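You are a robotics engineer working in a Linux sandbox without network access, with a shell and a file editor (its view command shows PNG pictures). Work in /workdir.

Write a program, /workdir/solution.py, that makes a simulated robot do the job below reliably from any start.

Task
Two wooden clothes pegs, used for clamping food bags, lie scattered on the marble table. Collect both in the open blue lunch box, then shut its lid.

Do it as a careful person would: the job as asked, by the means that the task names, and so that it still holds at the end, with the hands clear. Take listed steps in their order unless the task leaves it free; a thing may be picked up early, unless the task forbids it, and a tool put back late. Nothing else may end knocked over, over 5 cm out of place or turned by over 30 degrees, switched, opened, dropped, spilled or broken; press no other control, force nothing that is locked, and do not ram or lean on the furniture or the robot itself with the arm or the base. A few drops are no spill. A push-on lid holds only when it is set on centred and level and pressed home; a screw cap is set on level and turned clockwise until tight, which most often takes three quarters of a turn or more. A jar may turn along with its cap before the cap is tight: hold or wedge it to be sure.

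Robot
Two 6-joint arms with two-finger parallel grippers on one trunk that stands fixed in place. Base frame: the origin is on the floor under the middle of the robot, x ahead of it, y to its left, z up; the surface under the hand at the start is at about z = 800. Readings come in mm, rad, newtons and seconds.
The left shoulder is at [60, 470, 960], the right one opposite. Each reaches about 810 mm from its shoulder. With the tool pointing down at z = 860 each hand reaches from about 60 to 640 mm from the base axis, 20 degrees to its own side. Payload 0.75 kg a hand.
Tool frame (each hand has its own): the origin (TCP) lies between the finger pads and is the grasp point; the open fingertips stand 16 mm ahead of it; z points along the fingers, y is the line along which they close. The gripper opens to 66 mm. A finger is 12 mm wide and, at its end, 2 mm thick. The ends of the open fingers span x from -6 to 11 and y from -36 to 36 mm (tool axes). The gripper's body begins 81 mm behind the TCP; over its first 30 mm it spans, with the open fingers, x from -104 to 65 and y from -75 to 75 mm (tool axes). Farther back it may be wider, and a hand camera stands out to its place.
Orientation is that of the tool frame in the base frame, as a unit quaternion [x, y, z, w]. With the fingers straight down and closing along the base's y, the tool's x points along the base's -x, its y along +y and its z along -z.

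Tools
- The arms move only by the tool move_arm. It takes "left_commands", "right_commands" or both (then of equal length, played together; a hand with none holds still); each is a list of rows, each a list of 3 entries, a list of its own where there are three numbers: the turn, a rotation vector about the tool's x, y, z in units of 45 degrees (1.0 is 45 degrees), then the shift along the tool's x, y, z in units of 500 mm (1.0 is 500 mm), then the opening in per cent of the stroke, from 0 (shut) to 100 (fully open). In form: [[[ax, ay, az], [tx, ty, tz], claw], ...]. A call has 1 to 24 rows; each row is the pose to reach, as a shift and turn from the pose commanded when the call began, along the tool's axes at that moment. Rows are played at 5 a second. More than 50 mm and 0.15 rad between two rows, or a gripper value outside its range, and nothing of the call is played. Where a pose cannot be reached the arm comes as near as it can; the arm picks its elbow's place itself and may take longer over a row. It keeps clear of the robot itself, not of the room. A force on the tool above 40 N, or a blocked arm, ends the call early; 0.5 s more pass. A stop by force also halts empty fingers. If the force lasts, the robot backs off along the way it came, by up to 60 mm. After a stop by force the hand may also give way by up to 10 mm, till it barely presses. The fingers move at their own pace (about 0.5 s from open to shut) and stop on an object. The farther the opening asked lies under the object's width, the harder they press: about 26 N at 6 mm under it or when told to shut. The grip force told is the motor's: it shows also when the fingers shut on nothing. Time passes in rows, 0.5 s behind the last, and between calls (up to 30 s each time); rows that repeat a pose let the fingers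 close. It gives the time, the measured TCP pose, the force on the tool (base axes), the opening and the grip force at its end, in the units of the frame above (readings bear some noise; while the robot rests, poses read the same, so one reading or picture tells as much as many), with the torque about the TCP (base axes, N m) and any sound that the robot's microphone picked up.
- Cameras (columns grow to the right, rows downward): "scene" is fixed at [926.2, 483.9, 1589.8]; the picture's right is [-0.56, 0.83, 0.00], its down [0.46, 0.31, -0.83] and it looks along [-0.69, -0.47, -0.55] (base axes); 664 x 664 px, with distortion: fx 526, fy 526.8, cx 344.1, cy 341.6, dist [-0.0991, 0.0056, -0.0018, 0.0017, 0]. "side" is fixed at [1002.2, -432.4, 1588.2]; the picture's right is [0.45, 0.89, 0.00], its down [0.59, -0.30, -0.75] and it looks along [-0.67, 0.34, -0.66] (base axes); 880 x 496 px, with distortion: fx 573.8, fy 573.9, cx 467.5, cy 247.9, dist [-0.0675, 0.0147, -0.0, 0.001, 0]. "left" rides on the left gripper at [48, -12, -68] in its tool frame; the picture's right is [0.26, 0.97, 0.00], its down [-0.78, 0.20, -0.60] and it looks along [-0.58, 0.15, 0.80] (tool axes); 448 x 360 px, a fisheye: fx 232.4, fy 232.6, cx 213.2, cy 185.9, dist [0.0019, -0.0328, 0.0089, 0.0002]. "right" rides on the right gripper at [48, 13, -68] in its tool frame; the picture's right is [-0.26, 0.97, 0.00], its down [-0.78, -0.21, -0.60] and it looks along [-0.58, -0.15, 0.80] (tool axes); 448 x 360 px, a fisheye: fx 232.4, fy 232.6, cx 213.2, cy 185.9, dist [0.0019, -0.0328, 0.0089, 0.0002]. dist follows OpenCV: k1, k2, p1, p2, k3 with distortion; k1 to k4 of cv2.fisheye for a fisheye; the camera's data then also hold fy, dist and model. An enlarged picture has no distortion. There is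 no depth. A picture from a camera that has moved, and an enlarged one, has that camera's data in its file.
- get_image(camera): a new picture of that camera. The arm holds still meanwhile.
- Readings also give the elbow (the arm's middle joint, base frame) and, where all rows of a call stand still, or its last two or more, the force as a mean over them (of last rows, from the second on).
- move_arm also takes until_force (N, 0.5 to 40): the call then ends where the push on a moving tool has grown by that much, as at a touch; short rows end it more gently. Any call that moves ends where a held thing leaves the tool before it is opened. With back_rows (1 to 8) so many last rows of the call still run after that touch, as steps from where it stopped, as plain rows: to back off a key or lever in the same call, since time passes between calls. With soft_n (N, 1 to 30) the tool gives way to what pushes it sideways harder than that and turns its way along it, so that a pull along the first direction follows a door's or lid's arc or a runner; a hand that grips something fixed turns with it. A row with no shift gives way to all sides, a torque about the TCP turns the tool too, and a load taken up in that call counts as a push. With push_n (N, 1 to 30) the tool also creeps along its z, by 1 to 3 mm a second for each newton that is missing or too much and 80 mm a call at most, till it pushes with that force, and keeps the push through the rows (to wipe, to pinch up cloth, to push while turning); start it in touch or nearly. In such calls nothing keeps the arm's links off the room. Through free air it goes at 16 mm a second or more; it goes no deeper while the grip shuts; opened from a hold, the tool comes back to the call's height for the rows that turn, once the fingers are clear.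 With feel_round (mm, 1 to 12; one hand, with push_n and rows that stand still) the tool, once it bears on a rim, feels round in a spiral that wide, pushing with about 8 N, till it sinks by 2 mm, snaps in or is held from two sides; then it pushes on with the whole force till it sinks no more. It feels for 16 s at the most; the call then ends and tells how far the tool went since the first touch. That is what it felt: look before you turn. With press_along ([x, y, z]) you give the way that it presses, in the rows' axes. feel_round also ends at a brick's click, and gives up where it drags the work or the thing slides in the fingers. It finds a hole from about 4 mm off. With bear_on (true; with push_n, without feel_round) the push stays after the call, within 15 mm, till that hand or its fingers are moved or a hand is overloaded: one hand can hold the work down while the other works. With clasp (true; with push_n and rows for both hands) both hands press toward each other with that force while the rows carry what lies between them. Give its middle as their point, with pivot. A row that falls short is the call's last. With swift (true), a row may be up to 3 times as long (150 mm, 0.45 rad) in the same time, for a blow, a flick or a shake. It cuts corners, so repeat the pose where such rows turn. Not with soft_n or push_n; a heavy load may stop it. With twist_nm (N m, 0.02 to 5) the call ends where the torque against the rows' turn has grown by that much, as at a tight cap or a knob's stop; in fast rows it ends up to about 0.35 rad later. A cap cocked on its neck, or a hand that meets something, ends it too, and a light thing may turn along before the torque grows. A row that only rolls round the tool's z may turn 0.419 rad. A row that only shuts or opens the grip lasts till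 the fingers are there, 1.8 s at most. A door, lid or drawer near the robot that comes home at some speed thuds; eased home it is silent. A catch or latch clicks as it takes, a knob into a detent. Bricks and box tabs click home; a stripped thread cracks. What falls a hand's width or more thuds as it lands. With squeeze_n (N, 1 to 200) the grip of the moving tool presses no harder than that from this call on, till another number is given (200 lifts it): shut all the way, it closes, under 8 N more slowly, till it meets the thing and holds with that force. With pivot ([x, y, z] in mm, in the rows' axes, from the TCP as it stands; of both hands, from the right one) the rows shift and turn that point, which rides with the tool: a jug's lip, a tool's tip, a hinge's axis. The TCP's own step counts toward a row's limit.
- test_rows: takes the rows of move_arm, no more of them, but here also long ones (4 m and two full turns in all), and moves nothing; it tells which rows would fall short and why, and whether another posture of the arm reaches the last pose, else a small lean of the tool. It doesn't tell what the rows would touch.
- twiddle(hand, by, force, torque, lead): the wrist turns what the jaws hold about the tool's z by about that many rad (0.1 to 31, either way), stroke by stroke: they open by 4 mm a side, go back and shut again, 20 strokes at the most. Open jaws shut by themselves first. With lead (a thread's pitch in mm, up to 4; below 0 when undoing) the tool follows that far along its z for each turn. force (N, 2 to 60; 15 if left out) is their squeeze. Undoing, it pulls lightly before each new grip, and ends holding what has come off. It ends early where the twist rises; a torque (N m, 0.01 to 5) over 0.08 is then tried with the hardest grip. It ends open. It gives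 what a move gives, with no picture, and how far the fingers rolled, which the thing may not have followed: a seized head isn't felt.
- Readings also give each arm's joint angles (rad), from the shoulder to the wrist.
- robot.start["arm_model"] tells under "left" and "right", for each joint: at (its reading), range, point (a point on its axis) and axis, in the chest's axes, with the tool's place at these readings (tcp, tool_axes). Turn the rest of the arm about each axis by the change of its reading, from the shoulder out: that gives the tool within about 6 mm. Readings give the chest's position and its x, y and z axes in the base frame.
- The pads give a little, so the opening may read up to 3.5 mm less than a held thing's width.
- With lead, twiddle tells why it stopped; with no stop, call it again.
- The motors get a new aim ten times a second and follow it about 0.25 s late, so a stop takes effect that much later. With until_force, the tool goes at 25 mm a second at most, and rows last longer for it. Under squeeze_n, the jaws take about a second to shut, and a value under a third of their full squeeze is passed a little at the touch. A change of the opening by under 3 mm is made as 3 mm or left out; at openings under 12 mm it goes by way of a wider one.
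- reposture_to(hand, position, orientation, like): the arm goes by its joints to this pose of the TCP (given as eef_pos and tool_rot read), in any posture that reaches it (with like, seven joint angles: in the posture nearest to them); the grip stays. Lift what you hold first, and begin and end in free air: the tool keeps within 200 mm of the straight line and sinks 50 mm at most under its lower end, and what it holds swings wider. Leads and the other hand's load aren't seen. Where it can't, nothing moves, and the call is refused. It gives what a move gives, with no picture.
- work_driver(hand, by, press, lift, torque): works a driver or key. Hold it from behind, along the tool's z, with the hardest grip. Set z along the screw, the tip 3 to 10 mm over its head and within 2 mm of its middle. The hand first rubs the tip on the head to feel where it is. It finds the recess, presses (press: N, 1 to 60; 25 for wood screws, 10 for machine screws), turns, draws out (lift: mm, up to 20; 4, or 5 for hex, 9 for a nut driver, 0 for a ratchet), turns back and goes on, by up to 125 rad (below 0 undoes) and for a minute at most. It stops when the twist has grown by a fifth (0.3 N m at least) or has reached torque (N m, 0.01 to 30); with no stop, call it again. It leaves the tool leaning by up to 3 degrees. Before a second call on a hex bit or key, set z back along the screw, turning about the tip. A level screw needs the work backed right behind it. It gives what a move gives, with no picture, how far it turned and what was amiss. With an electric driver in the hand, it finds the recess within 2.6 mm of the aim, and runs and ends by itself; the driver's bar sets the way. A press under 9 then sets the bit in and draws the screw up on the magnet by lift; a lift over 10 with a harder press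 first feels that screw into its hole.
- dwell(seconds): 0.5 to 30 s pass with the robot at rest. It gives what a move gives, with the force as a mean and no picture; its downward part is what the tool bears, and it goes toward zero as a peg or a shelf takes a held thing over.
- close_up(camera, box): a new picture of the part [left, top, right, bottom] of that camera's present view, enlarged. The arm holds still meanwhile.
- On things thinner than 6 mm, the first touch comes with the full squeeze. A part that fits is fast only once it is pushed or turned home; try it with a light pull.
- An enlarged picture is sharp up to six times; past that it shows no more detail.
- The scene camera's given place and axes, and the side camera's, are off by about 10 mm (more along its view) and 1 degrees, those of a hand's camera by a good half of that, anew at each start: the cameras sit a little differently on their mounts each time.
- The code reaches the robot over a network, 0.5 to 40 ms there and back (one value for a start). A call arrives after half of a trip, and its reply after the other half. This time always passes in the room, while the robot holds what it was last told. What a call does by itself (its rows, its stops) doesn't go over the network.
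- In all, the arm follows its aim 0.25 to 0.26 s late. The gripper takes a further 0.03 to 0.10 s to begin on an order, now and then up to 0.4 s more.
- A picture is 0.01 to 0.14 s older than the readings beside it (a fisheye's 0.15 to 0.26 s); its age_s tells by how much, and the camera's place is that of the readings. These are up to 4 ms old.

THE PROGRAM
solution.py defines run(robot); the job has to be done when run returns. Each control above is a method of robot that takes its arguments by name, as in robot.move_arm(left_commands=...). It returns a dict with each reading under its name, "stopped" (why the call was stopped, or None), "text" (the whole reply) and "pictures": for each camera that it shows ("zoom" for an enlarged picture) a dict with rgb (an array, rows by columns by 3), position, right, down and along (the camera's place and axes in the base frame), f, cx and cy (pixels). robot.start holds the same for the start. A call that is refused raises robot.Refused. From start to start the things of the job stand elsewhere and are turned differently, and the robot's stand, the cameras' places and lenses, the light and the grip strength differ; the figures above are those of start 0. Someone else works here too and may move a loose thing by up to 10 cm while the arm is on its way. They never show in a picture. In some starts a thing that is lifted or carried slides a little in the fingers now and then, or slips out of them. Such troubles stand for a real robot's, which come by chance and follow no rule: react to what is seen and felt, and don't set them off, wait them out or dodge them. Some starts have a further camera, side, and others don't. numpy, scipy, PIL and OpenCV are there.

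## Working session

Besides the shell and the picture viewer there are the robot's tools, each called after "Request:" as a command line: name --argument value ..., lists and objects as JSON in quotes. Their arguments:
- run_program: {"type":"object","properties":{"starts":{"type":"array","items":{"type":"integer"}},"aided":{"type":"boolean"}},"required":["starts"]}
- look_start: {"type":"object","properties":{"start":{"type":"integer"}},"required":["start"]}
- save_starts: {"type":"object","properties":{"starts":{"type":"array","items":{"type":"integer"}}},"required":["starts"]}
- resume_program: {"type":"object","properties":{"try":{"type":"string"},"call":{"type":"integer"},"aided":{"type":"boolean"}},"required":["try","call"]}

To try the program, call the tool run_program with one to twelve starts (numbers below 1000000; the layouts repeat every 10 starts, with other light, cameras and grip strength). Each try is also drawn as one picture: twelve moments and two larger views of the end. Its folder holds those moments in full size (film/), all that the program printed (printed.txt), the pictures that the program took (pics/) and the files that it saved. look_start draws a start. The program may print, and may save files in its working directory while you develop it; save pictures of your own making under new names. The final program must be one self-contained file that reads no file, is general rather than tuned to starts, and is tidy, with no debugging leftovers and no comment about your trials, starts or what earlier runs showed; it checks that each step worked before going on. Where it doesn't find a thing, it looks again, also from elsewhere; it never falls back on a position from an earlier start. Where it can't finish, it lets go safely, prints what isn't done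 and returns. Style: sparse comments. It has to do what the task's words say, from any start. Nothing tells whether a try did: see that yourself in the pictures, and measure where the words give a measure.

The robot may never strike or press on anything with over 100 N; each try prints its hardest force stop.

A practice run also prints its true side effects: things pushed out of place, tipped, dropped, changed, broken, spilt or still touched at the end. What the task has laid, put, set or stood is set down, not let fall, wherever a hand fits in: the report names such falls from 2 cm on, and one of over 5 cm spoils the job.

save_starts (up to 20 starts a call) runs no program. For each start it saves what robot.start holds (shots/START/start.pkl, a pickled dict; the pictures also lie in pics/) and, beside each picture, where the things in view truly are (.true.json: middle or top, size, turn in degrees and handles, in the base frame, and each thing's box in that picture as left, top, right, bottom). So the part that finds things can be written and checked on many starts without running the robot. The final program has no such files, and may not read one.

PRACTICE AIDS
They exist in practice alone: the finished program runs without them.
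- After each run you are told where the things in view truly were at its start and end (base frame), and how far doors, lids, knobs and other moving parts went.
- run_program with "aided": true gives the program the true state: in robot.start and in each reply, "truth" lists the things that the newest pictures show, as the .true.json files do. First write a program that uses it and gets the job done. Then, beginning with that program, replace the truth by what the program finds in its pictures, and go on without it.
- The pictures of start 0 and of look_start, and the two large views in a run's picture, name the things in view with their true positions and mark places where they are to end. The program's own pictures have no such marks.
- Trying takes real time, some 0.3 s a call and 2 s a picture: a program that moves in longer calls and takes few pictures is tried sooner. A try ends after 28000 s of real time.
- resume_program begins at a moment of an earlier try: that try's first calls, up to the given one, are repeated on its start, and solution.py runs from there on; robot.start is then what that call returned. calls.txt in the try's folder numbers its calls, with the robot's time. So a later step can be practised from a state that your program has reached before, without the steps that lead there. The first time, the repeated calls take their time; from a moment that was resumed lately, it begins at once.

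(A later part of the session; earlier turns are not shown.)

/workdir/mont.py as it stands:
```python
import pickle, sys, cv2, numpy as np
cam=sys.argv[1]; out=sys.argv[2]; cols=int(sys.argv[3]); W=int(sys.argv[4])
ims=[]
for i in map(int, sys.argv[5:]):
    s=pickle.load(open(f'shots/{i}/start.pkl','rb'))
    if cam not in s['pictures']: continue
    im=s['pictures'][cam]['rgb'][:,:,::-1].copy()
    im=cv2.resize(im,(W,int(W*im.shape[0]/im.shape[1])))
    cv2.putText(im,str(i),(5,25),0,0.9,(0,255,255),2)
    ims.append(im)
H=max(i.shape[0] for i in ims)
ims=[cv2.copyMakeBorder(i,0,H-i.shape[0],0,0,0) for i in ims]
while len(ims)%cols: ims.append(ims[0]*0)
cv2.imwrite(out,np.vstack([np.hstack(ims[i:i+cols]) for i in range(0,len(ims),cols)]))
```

View /workdir/v/a.png

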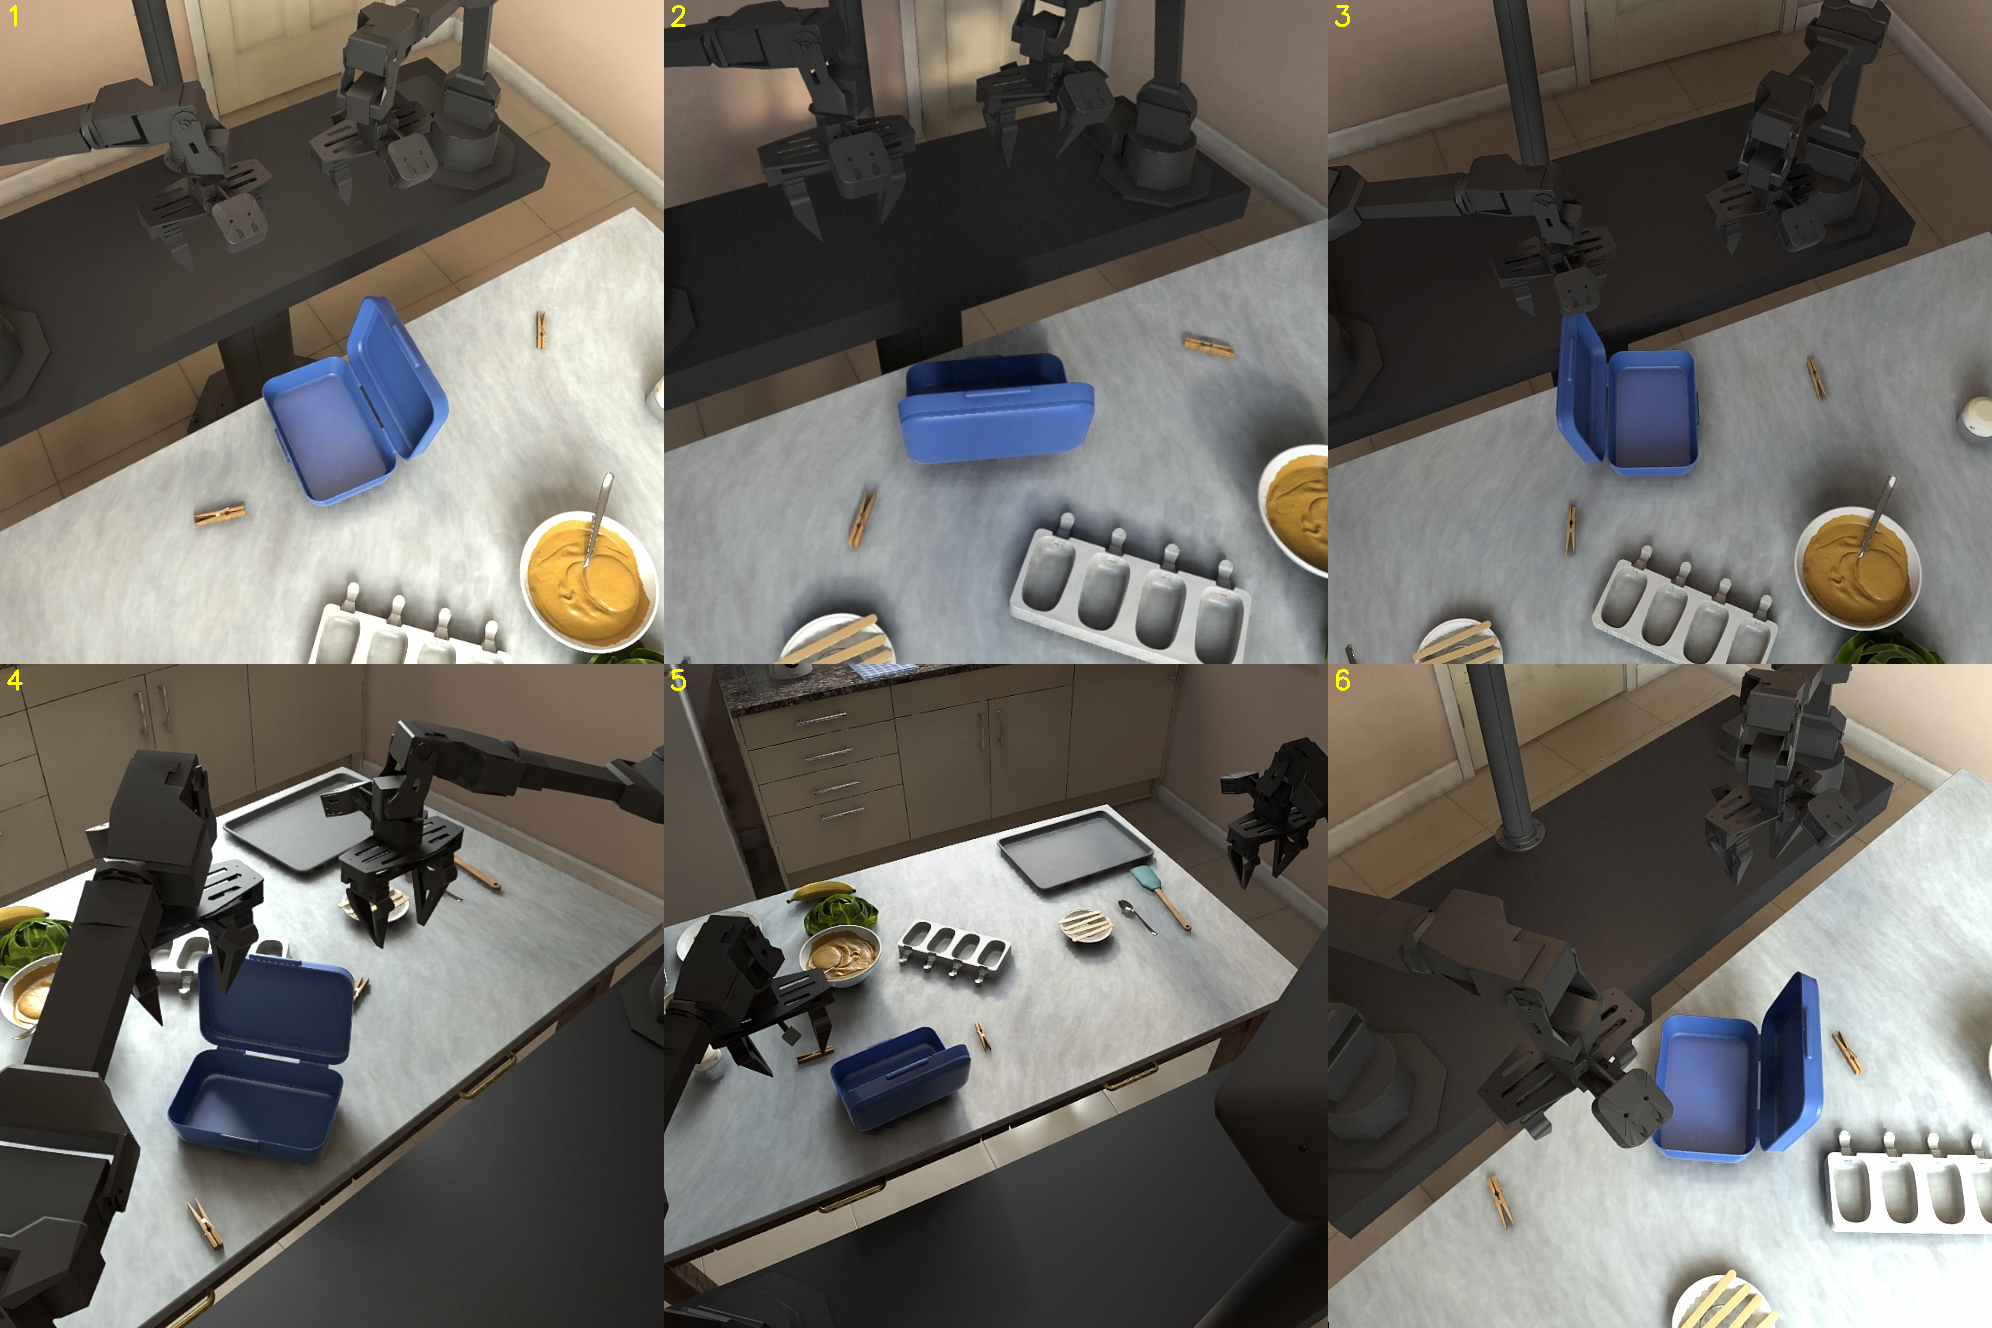

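View /workdir/v/b.png

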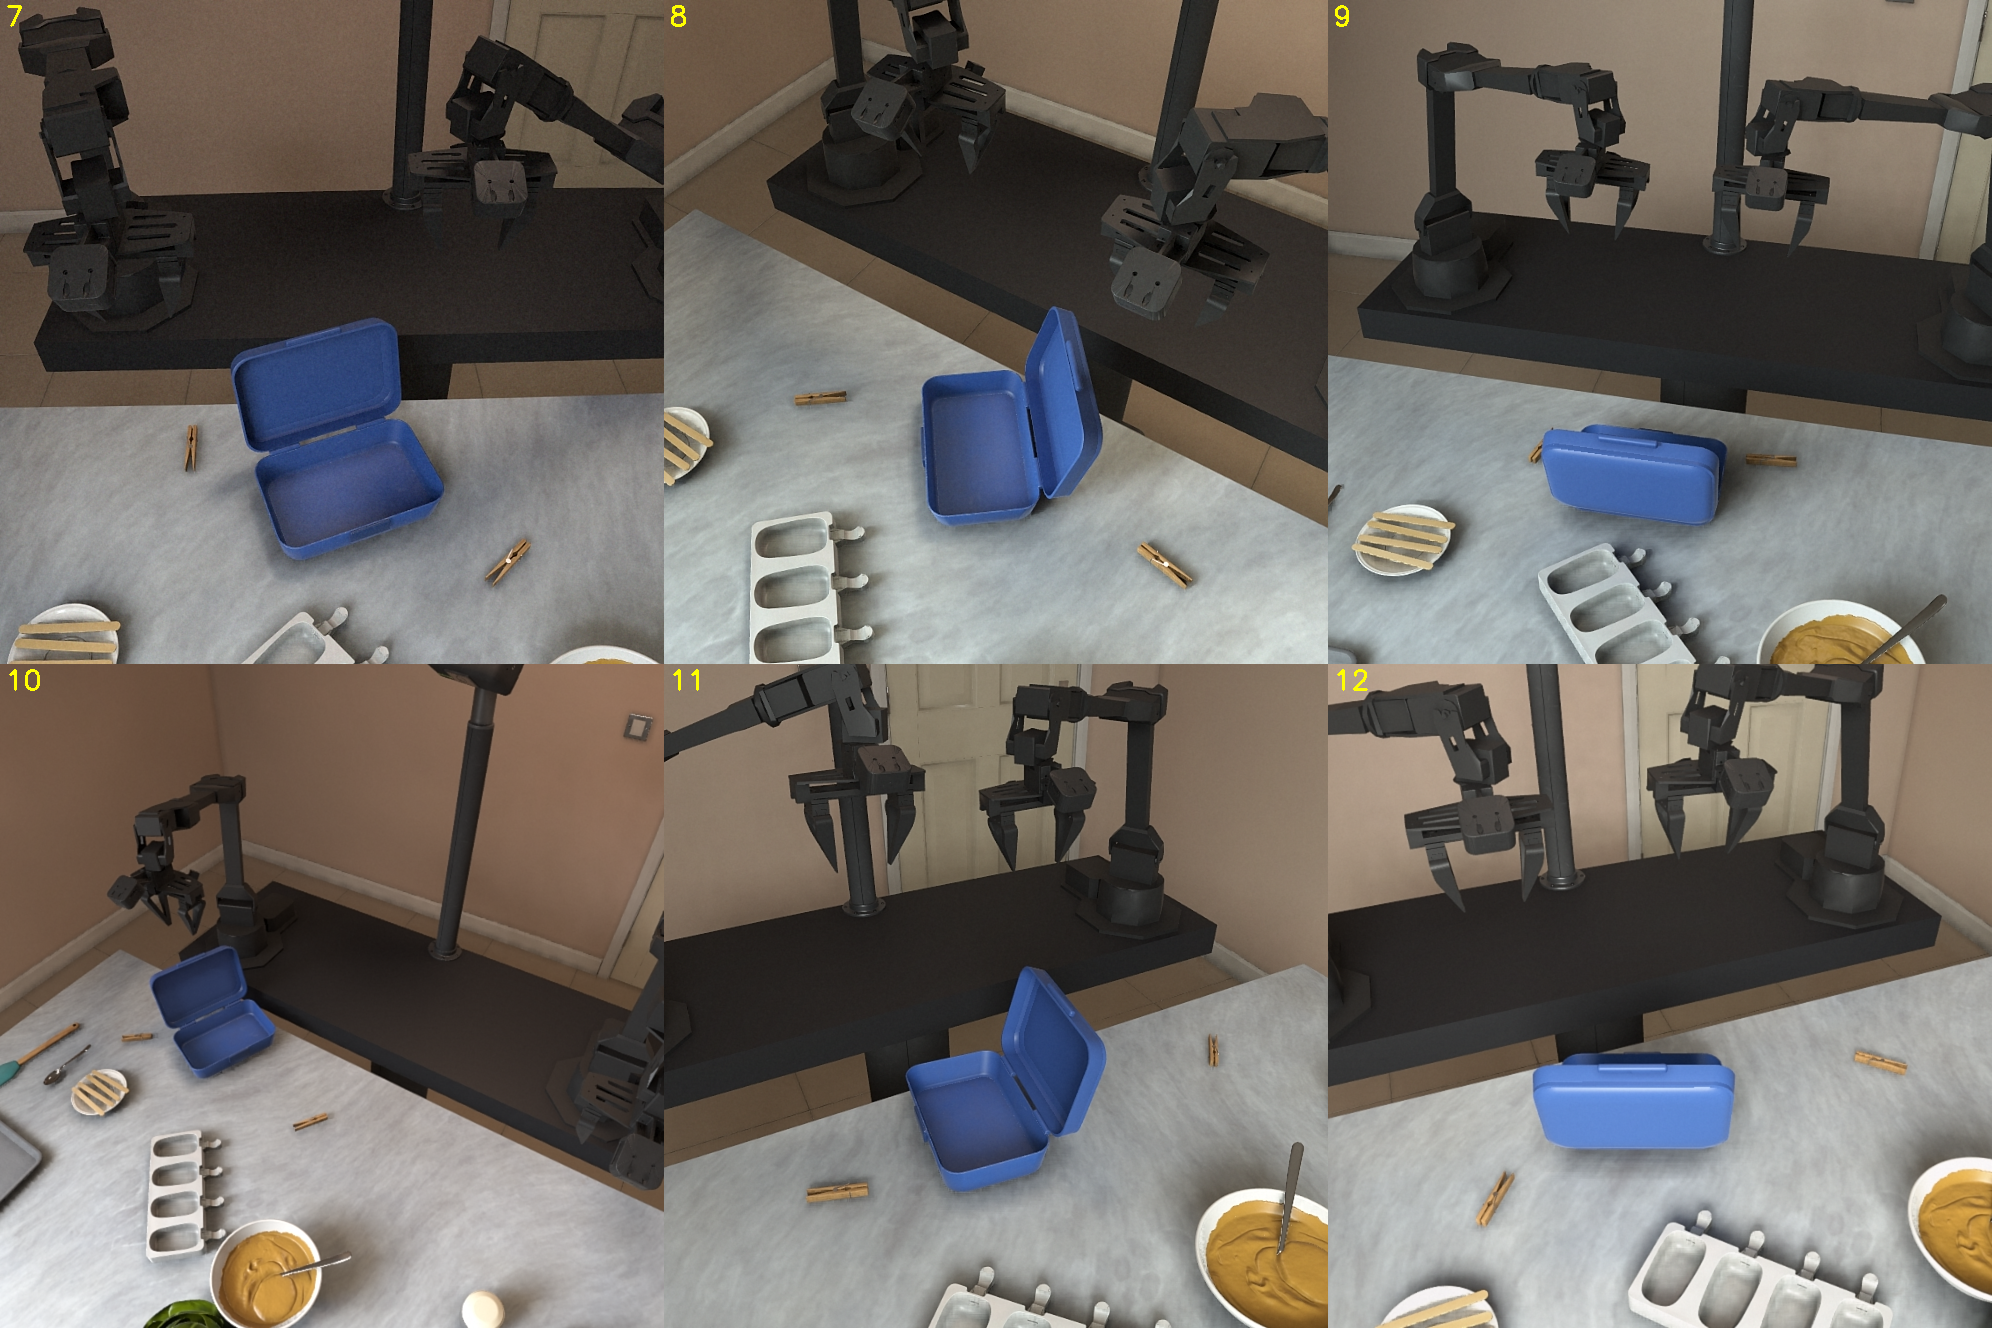

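```bash
cd /workdir; python3 mont.py right v/a.png 4 448 1 2 3 4 5 6 7 8 9 10 11 12;  python3 mont.py left v/b.png 4 448 1 2 3 4 5 6 7 8 9 10 11 12; python3 mont.py side v/c.png 3 660 1 2 3 4 5 6 7 8 9 10 11 12
```

```text
(no output)
```

View /workdir/v/a.png

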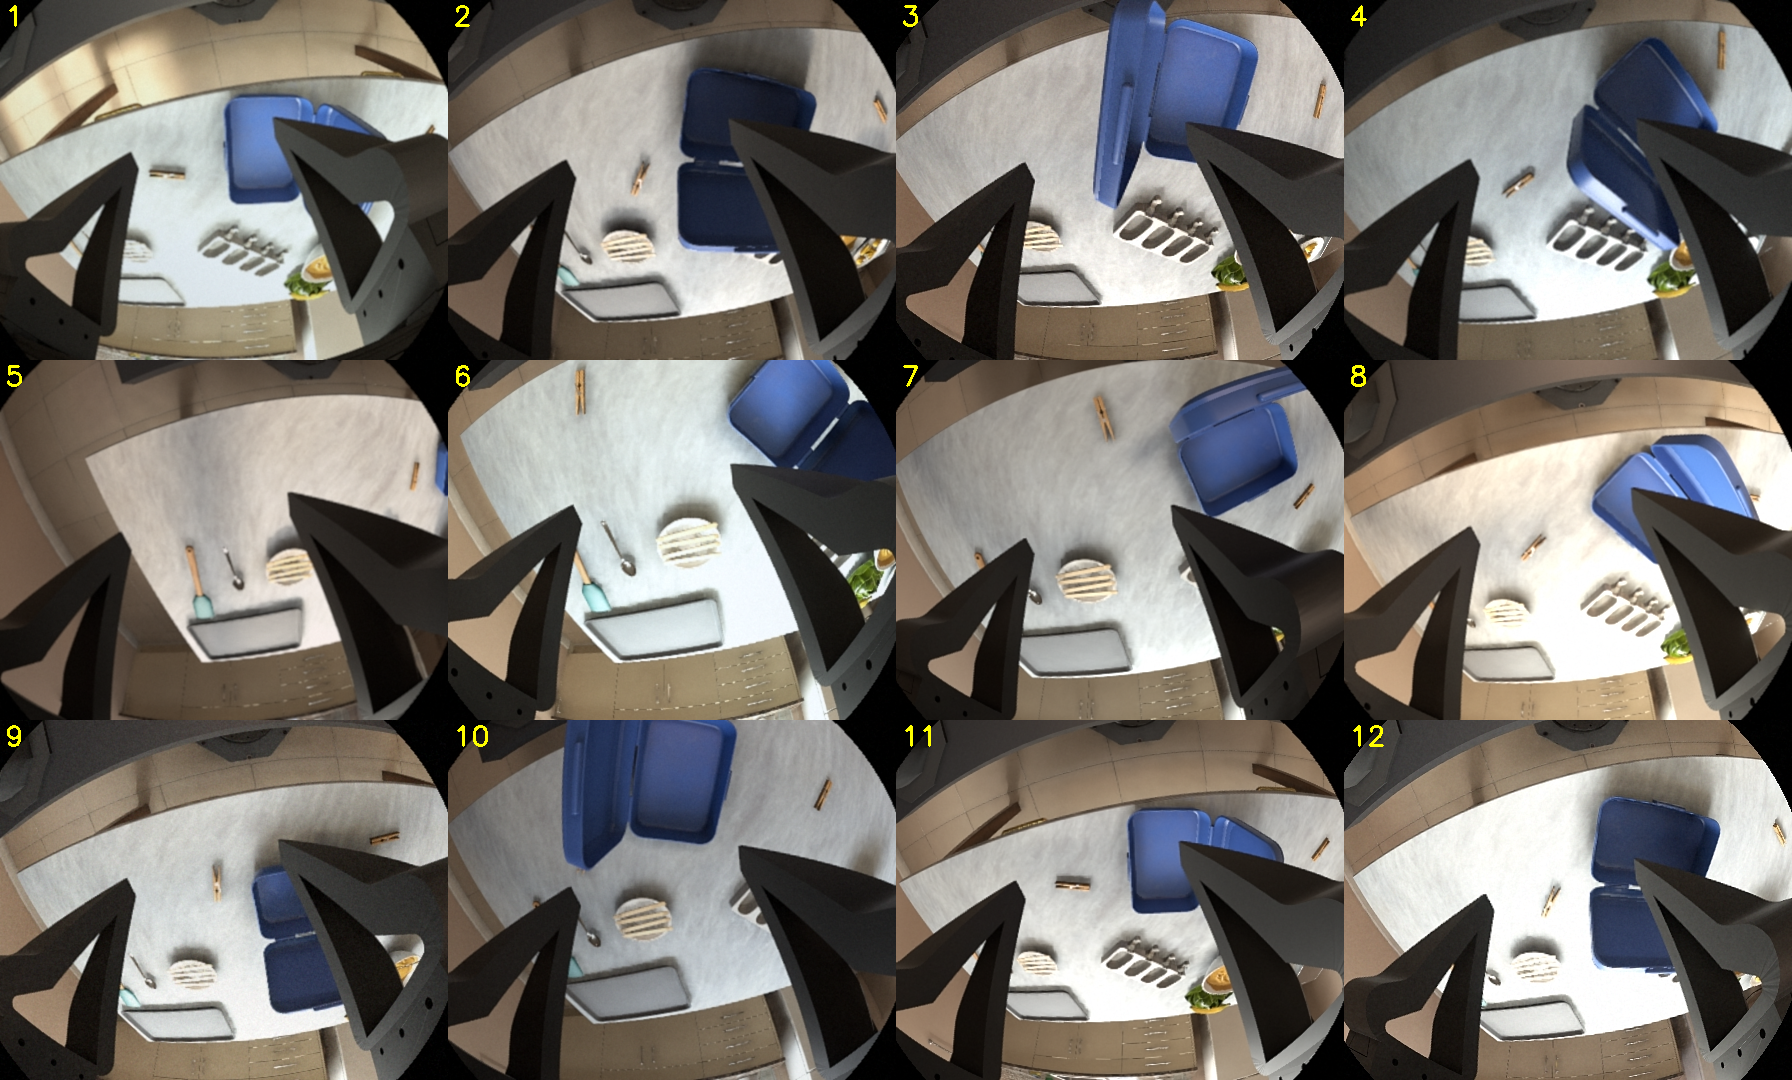

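View /workdir/v/c.png

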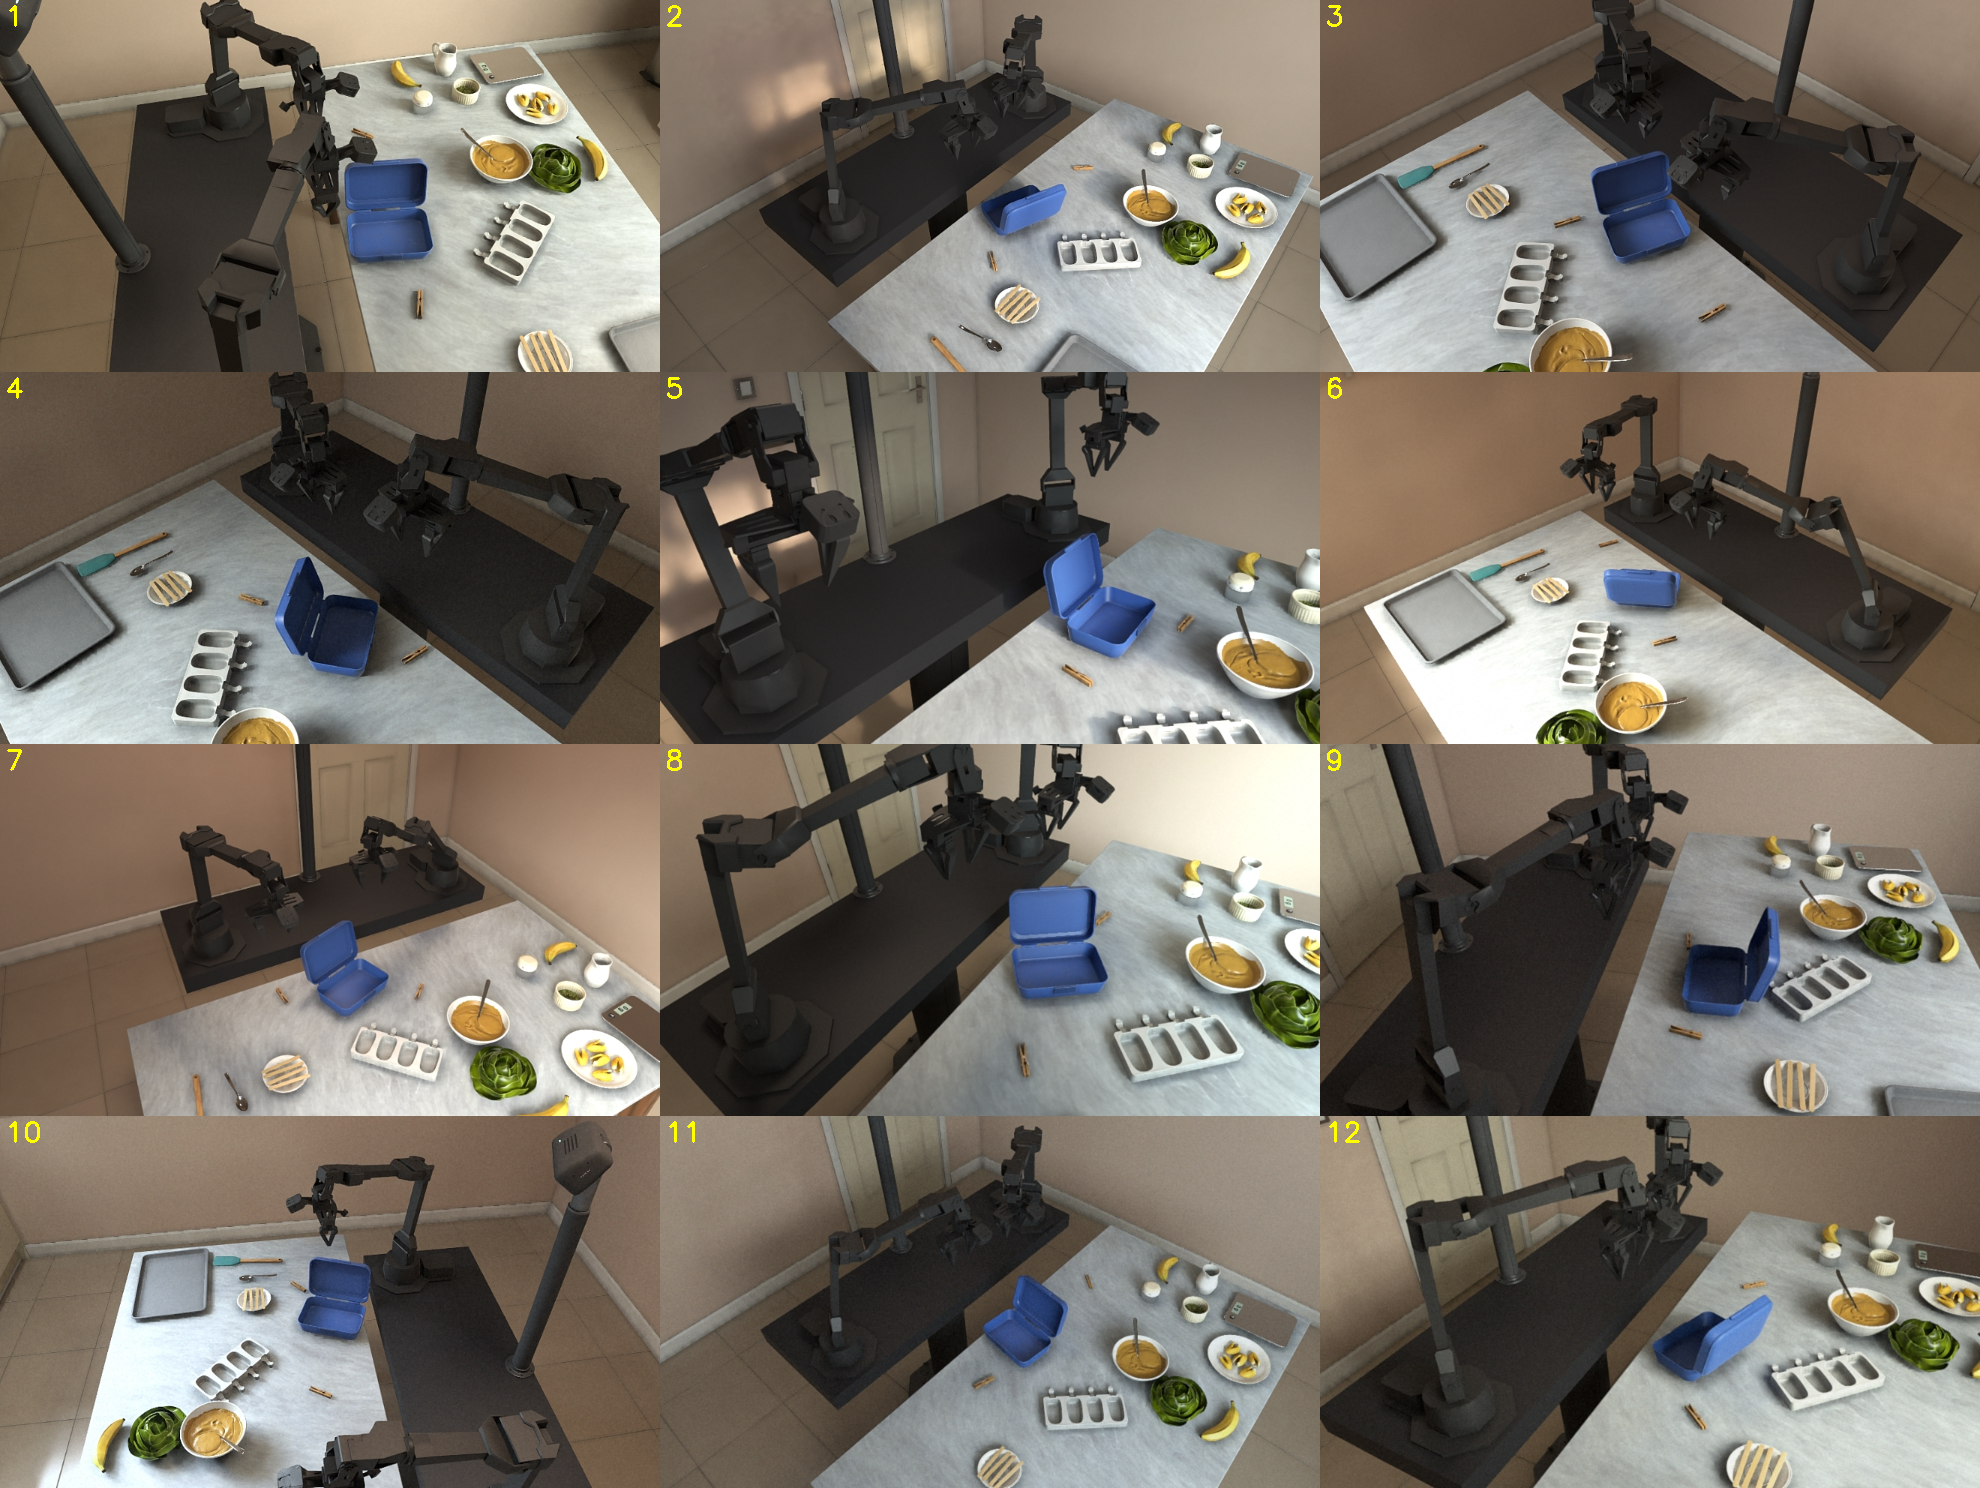

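```bash
cd /workdir; cat > solution.py <<'E'
import numpy as np, time, pickle
from scipy.spatial.transform import Rotation as Rot

def run(robot):
    s = robot.start
    print([k for k in s])
    print([m for m in dir(robot) if not m.startswith('_')])
    print(s.get('truth'))
    t=time.time()
    r = robot.close_up(camera='scene', box=[240, 280, 470, 510])
    print(r['text'], time.time()-t); print({k:v for k,v in r['pictures']['zoom'].items() if k!='rgb'}, r['pictures']['zoom']['rgb'].shape)
    r = robot.close_up(camera='scene', box=[170, 465, 270, 565])
    r = robot.close_up(camera='side', box=[430, 190, 600, 360])
    r = robot.close_up(camera='right', box=[130, 130, 210, 210])
    print(r['text'], time.time()-t); print({k:v for k,v in r['pictures']['zoom'].items() if k!='rgb'}, r['pictures']['zoom']['rgb'].shape)
    t=time.time()
    r = robot.move_arm(right_commands=[[[0,0,0],[0,-0.08*i,0],100] for i in range(1,4)])
    print(r['text'], list(r), list(r['pictures']), time.time()-t)
    r = robot.dwell(seconds=1)
    print(r['text'])
    r = robot.move_arm(right_commands=[[[0,0,0],[0,0,0],0] for i in range(1,4)])
    print(r['text'])
    r = robot.get_image(camera='right')
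    print(r['text'])
    r = robot.test_rows(right_commands=[[[0,0,0],[-0.8,0,0.5],0]])
    print(r)
    r = robot.test_rows(right_commands=[[[0,0,0],[-0.2,0,0.3],0]])
    print(r)
    r = robot.move_arm(right_commands=[[[0,0,0],[-0.08*i,0,0],100] for i in range(1,4)])
    print(r['text'])
    r = robot.move_arm(right_commands=[[[0,0,0],[0,0,0.08*i],100] for i in range(1,6)])
    print(r['text'])
    r = robot.get_image(camera='right')
    for k in range(2):
        r = robot.move_arm(right_commands=[[[0,0,0],[0,0,0.01*i],100] for i in range(1,12)], until_force=5)
        print(r['text'], r['stopped'])
        if r['stopped']: break
    r = robot.dwell(seconds=1)
    print(r['text'])
    r = robot.get_image(camera='right')
    r = robot.move_arm(right_commands=[[[0,0,0],[0,0,-0.02*i],100] for i in range(1,6)])
    print(r['text'])
E
```

```text
(no output)
```

Request:
run_program --starts '[1]' --aided true

```text
start 1: the program ran to its end; ended at 15 s after 18 calls; force stops 0; side effects: none; picture: runs/002_start1/film.png
truly, at the start (base frame, mm): clothes peg middle [456.0, 343.0, 805.0], turned -41.0 degrees; lunch box middle [437.0, -56.0, 821.0], turned -7.0 degrees; clothes peg middle [465.0, -248.0, 805.0], turned 73.0 degrees; lunch box lid middle [451.0, 55.0, 910.0], turned to 105.0 degrees (shut 0.0, open 105.0)
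truly, at the end (base frame, mm): clothes peg middle [456.0, 343.0, 805.0], turned -41.0 degrees; lunch box middle [437.0, -56.0, 821.0], turned -7.0 degrees; clothes peg middle [465.0, -248.0, 805.0], turned 73.0 degrees; lunch box lid middle [451.0, 55.0, 910.0], turned to 105.0 degrees (shut 0.0, open 105.0); linen drawer middle [557.0, -345.0, 698.0], slid to 0.0 (shut 0.0, open 340.0); lolly stick middle [664.0, -435.0, 821.0], turned -87.0 degrees; lolly stick middle [684.0, -435.0, 821.0], turned -92.0 degrees; saucer middle [695.0, -435.0, 810.0], turned -90.0 degrees; lolly stick middle [705.0, -435.0, 821.0], turned -88.0 degrees; ice lolly mould middle [754.0, -122.0, 813.0], turned -137.0 degrees; lolly stick middle [726.0, -435.0, 821.0], turned -94.0 degrees
truly, parts that move: lunch box lid turns from 0 (shut) to 105 (open) degrees: 105 at the start, 105 to 105 on the way, 105 at the end; linen drawer slides from 0 (shut) to 340 (open) mm: 0 at the start, 0 to 0 on the way, 0 at the end
wrist_torque: [-0.08, -0.01, -0.01]
left_width: 66.0
left_gripper_force: 0.0
left_joint angles: [1.049, 0.237, 0.0, 1.169, 0.0, 1.747, 1.047]
left_elbow: [124.0, 358.9, 1238.0]
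right_eef_pos: [387.2, -231.9, 818.7]
right_tool_rot: [0.002, 1.0, 0.005, 0.0]
right_force: [-3.6, -1.7, -1.9]
right_wrist_torque: [0.22, -0.42, 0.04]
right_width: 66.0
right_gripper_force: 0.1
right_joint angles: [0.625, 0.41, 0.0, 1.861, 0.01, 0.867, 0.621]
right_elbow: [201.0, -368.0, 1210.9]
right joints allow a turn about the tool's z of: [2.443, -3.665]
chest position: [-0.1, -0.0, 960.0]
chest axes: [[1.0, 0.0, 0.0], [0.0, 1.0, 0.0], [0.0, 0.0, 1.0]]
stopped in row 7 (right hand): the force on the tool changed by as much as was asked; the commanded pose now lies on the row's line, as far along as the tool got stopped in row 7 (right hand): the force on the tool changed by as much as was asked; the commanded pose now lies on the row's line, as far along as the tool got
t: 13.2
left_eef_pos: [270.7, 104.1, 1087.3]
left_tool_rot: [0.0, 1.0, 0.004, -0.003]
left_force: [-0.6, 1.5, -1.1]
left_mean force: [-0.45, 1.24, -0.56]
left_wrist_torque: [-0.07, -0.02, -0.05]
left_width: 66.0
left_gripper_force: 0.0
left_joint angles: [1.049, 0.237, 0.0, 1.169, 0.0, 1.747, 1.047]
left_elbow: [124.0, 358.9, 1238.0]
right_eef_pos: [387.1, -232.0, 818.8]
right_tool_rot: [0.003, 1.0, 0.003, 0.001]
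right_force: [2.3, -0.9, -0.9]
right_mean force: [1.48, 0.39, -0.55]
right_wrist_torque: [0.38, -0.31, -0.1]
right_width: 66.0
right_gripper_force: 0.1
right_joint angles: [0.627, 0.41, 0.0, 1.859, 0.005, 0.867, 0.627]
right_elbow: [201.0, -368.0, 1210.9]
chest position: [-0.1, -0.0, 960.0]
chest axes: [[1.0, 0.0, 0.0], [0.0, 1.0, 0.0], [0.0, 0.0, 1.0]]
t: 14.7
left_eef_pos: [270.7, 104.1, 1087.3]
left_tool_rot: [0.0, 1.0, 0.004, -0.003]
left_force: [-0.3, 0.3, -0.6]
left_wrist_torque: [-0.08, -0.05, -0.04]
left_width: 66.0
left_gripper_force: 0.1
left_joint angles: [1.049, 0.237, 0.0, 1.169, 0.0, 1.747, 1.047]
left_elbow: [124.0, 358.9, 1238.0]
right_eef_pos: [382.3, -235.4, 856.5]
right_tool_rot: [0.001, 1.0, -0.008, -0.014]
right_force: [0.5, 0.3, -9.9]
right_wrist_torque: [0.31, -0.34, -0.1]
right_width: 66.0
right_gripper_force: 0.1
right_joint angles: [0.627, 0.339, 0.0, 1.824, 0.005, 1.012, 0.625]
right_elbow: [186.0, -378.9, 1223.2]
right joints allow a turn about the tool's z of: [2.443, -3.665]
chest position: [-0.1, -0.0, 960.0]
chest axes: [[1.0, 0.0, 0.0], [0.0, 1.0, 0.0], [0.0, 0.0, 1.0]]
```

```bash
cd /workdir/runs/002_start1; ls -R . | head -70; cat calls.txt; grep -v "^left_\|^chest" printed.txt | cut -c1-600
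```

```text
.:
calls.txt
film
film.png
pics
printed.txt
solution.py

./film:
00_0s.png
01_0s.png
02_6s.png
03_6s.png
04_6s.png
05_6s.png
06_12s.png
07_12s.png
08_12s.png
09_12s.png
10_15s.png
11_15s.png

./pics:
000_left.json
000_left.png
000_right.json
000_right.png
000_scene.json
000_scene.png
000_side.json
000_side.png
001_zoom.json
001_zoom.png
002_zoom.json
002_zoom.png
003_zoom.json
003_zoom.png
004_zoom.json
004_zoom.png
008_right.json
008_right.png
014_right.json
014_right.png
019_right.json
019_right.png
1 0.1 s close_up
2 0.1 s close_up
3 0.1 s close_up
4 0.1 s close_up
5 1.3 s move_arm
6 2.8 s dwell
7 4.3 s move_arm
8 4.3 s get_image
9 4.3 s test_rows
10 4.3 s test_rows
11 5.6 s move_arm
12 7.1 s move_arm
13 7.1 s get_image
14 9.8 s move_arm
15 11.7 s move_arm
16 13.2 s dwell
17 13.2 s get_image
18 14.7 s move_arm
['stopped', 'text', 't', 'left_eef_pos', 'left_tool_rot', 'left_force', 'left_wrist_torque', 'left_width', 'left_gripper_force', 'left_joint angles', 'left_elbow', 'right_eef_pos', 'right_tool_rot', 'right_force', 'right_wrist_torque', 'right_width', 'right_gripper_force', 'right_joint angles', 'right_elbow', 'chest position', 'chest axes', 'truth', 'pictures', 'arm_model']
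['Refused', 'start']
[{'name': 'clothes peg', 'centre': [456.0, 343.0, 805.0], 'size': [72.0, 12.0, 10.0], 'yaw': -41.0, 'tilt': 0, 'foot_top_z': [800.0, 810.0]}, {'name': 'lunch box', 'centre': [437.0, -56.0, 821.0], 'size': [210.0, 138.0, 43.0], 'yaw': -7.0, 'tilt': 0, 'foot_top_z': [800.0, 843.0]}, {'name': 'clothes peg', 'centre': [465.0, -248.0, 805.0], 'size': [72.0, 12.0, 10.0], 'yaw': 73.0, 'tilt': 0, 'foot_top_z': [800.0, 810.0]}, {'name': 'lunch box lid', 'centre': [451.0, 55.0, 910.0], 'handles': [[451.0, 57.0, 981.0]], 'moves': 'turns', 'axis': [-0.99, 0.13, 0.0], 'pivot': [446.0, 14.0, 844.0], 'now': 
2.86 times; it has an f, cx and cy of its own 1.0070164203643799
{'position': array([ 787. , -241.9, 1686.8]), 'right': array([0.5357, 0.8444, 0.    ]), 'down': array([ 0.7033, -0.4462, -0.5534]), 'along': array([-0.4673,  0.2965, -0.8329]), 'f': 1843.6, 'cx': 300.7, 'cy': 177.1, 'age_s': 0.105} (664, 664, 3)
5.23 times; it has an f, cx and cy of its own 3.3312489986419678
{'position': array([ 219.7,  -99.4, 1155.8]), 'right': array([ 0.2552,  0.9668, -0.0087]), 'down': array([ 0.7786, -0.2001,  0.5948]), 'along': array([ 0.5733, -0.1586, -0.8038]), 'f': 1215.9, 'cx': 464.4, 'cy': 313.6, 'age_s': 0.177} (448, 448, 3)
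t: 1.3
right_eef_pos: [266.8, -228.0, 1086.9]
right_tool_rot: [0.0, 1.0, -0.01, -0.009]
right_force: [8.7, 10.8, 6.7]
right_wrist_torque: [-0.31, 0.31, -0.01]
right_width: 66.0
right_gripper_force: 0.0
right_joint angles: [0.862, -0.117, 0.0, 1.614, 0.002, 1.67, 0.862]
right_elbow: [75.9, -451.9, 1265.1]
right joints allow a turn about the tool's z of: [2.094, -3.84]
t: 2.8
right_eef_pos: [266.7, -229.3, 1086.5]
right_tool_rot: [0.0, 1.0, -0.01, -0.009]
right_force: [7.9, 10.8, 6.4]
right_mean force: [8.76, 11.62, 6.76]
right_wrist_torque: [-0.35, 0.29, -0.07]
right_width: 66.0
right_gripper_force: 0.1
right_joint angles: [0.86, -0.119, 0.0, 1.62, 0.002, 1.669, 0.86]
right_elbow: [75.1, -451.9, 1264.9]
t: 4.3
right_eef_pos: [266.7, -229.8, 1087.0]
right_tool_rot: [0.0, 1.0, -0.009, -0.009]
right_force: [9.9, 10.0, 6.4]
right_mean force: [9.09, 10.78, 5.82]
right_wrist_torque: [-0.22, 0.3, -0.02]
right_width: 0.0
right_gripper_force: 18.7
right_joint angles: [0.859, -0.122, 0.0, 1.62, 0.003, 1.669, 0.857]
right_elbow: [74.9, -453.0, 1265.1]
right joints allow a turn about the tool's z of: [2.094, -3.84]
taken
{'stopped': None, 'text': 'right hand would fall short: row 1 (row 1: the arm is stretched; short by 73.0 mm and 0.0 rad; no clear posture reaches the last pose from here; it does with the tool turned by [0.0, -0.524, 0.0] rad about the base axes)', 'right hand would fall short': 'row 1 (row 1: the arm is stretched; short by 73.0 mm and 0.0 rad; no clear posture reaches the last pose from here; it does with the tool turned by [0.0, -0.524, 0.0] rad about the base axes)', 'truth': [{'name': 'clothes peg', 'centre': [456.0, 343.0, 805.0], 'size': [72.0, 12.0, 10.0], 'yaw': -41.0, 'tilt': 0, 'foo
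{'stopped': None, 'text': 'every row is in reach', 'every row is in reach': '', 'truth': [{'name': 'clothes peg', 'centre': [456.0, 343.0, 805.0], 'size': [72.0, 12.0, 10.0], 'yaw': -41.0, 'tilt': 0, 'foot_top_z': [800.0, 810.0]}, {'name': 'lunch box', 'centre': [437.0, -56.0, 821.0], 'size': [210.0, 138.0, 43.0], 'yaw': -7.0, 'tilt': 0, 'foot_top_z': [800.0, 843.0]}, {'name': 'clothes peg', 'centre': [465.0, -248.0, 805.0], 'size': [72.0, 12.0, 10.0], 'yaw': 73.0, 'tilt': 0, 'foot_top_z': [800.0, 810.0]}, {'name': 'lunch box lid', 'centre': [451.0, 55.0, 910.0], 'handles': [[451.0, 57.0, 981.
t: 5.6
right_eef_pos: [385.5, -231.6, 1090.2]
right_tool_rot: [0.001, 1.0, 0.003, 0.001]
right_force: [-12.9, -9.3, -9.3]
right_wrist_torque: [0.17, -0.41, -0.03]
right_width: 66.0
right_gripper_force: 0.0
right_joint angles: [0.63, 0.157, 0.0, 1.271, 0.003, 1.71, 0.632]
right_elbow: [144.9, -408.0, 1247.1]
right joints allow a turn about the tool's z of: [2.443, -3.665]
t: 7.1
right_eef_pos: [389.2, -231.1, 894.1]
right_tool_rot: [0.001, 1.0, 0.004, 0.001]
right_force: [1.0, 0.1, 5.4]
right_wrist_torque: [-0.31, 0.23, 0.01]
right_width: 66.0
right_gripper_force: 0.1
right_joint angles: [0.625, 0.276, 0.0, 1.773, 0.007, 1.086, 0.623]
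right_elbow: [173.1, -387.9, 1231.9]
right joints allow a turn about the tool's z of: [2.443, -3.665]
t: 9.8
right_eef_pos: [388.2, -231.4, 839.6]
right_tool_rot: [0.001, 1.0, 0.004, 0.002]
right_force: [0.7, 1.7, 5.5]
right_wrist_torque: [-0.35, 0.3, 0.08]
right_width: 66.0
right_gripper_force: 0.1
right_joint angles: [0.627, 0.368, 0.0, 1.841, 0.007, 0.923, 0.623]
right_elbow: [193.0, -374.1, 1218.0]
right joints allow a turn about the tool's z of: [2.443, -3.665]
t: 11.7
right_eef_pos: [387.2, -231.9, 818.7]
right_tool_rot: [0.002, 1.0, 0.005, 0.0]
right_force: [-3.6, -1.7, -1.9]
right_wrist_torque: [0.22, -0.42, 0.04]
right_width: 66.0
right_gripper_force: 0.1
right_joint angles: [0.625, 0.41, 0.0, 1.861, 0.01, 0.867, 0.621]
right_elbow: [201.0, -368.0, 1210.9]
right joints allow a turn about the tool's z of: [2.443, -3.665]
stopped in row 7 (right hand): the force on the tool changed by as much as was asked; the commanded pose now lies on the row's line, as far along as the tool got stopped in row 7 (right hand): the force on the tool changed by as much as was asked; the commanded pose now lies on the row's line, as far along as the tool got
t: 13.2
right_eef_pos: [387.1, -232.0, 818.8]
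right_tool_rot: [0.003, 1.0, 0.003, 0.001]
right_force: [2.3, -0.9, -0.9]
right_mean force: [1.48, 0.39, -0.55]
right_wrist_torque: [0.38, -0.31, -0.1]
right_width: 66.0
right_gripper_force: 0.1
right_joint angles: [0.627, 0.41, 0.0, 1.859, 0.005, 0.867, 0.627]
right_elbow: [201.0, -368.0, 1210.9]
t: 14.7
right_eef_pos: [382.3, -235.4, 856.5]
right_tool_rot: [0.001, 1.0, -0.008, -0.014]
right_force: [0.5, 0.3, -9.9]
right_wrist_torque: [0.31, -0.34, -0.1]
right_width: 66.0
right_gripper_force: 0.1
right_joint angles: [0.627, 0.339, 0.0, 1.824, 0.005, 1.012, 0.625]
right_elbow: [186.0, -378.9, 1223.2]
right joints allow a turn about the tool's z of: [2.443, -3.665]
```

```bash
cd /workdir; cat > tile.py <<'E'
import sys, cv2, numpy as np, os
out=sys.argv[1]; cols=int(sys.argv[2]); W=int(sys.argv[3])
ims=[]
for f in sys.argv[4:]:
    im=cv2.imread(f)
    im=cv2.resize(im,(W,int(W*im.shape[0]/im.shape[1])),interpolation=cv2.INTER_AREA if W<im.shape[1] else cv2.INTER_CUBIC)
    cv2.putText(im,os.path.basename(f)[:-4],(5,18),0,0.55,(0,255,255),1)
    ims.append(im)
H=max(i.shape[0] for i in ims)
ims=[cv2.copyMakeBorder(i,0,H-i.shape[0],0,0,0) for i in ims]
while len(ims)%cols: ims.append(ims[0]*0)
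cv2.imwrite(out,np.vstack([np.hstack(ims[i:i+cols]) for i in range(0,len(ims),cols)]))
E
python3 tile.py v/a.png 3 640 runs/002_start1/pics/00[1-4]_zoom.png runs/002_start1/pics/008_right.png runs/002_start1/pics/019_right.png
```

```text
(no output)
```

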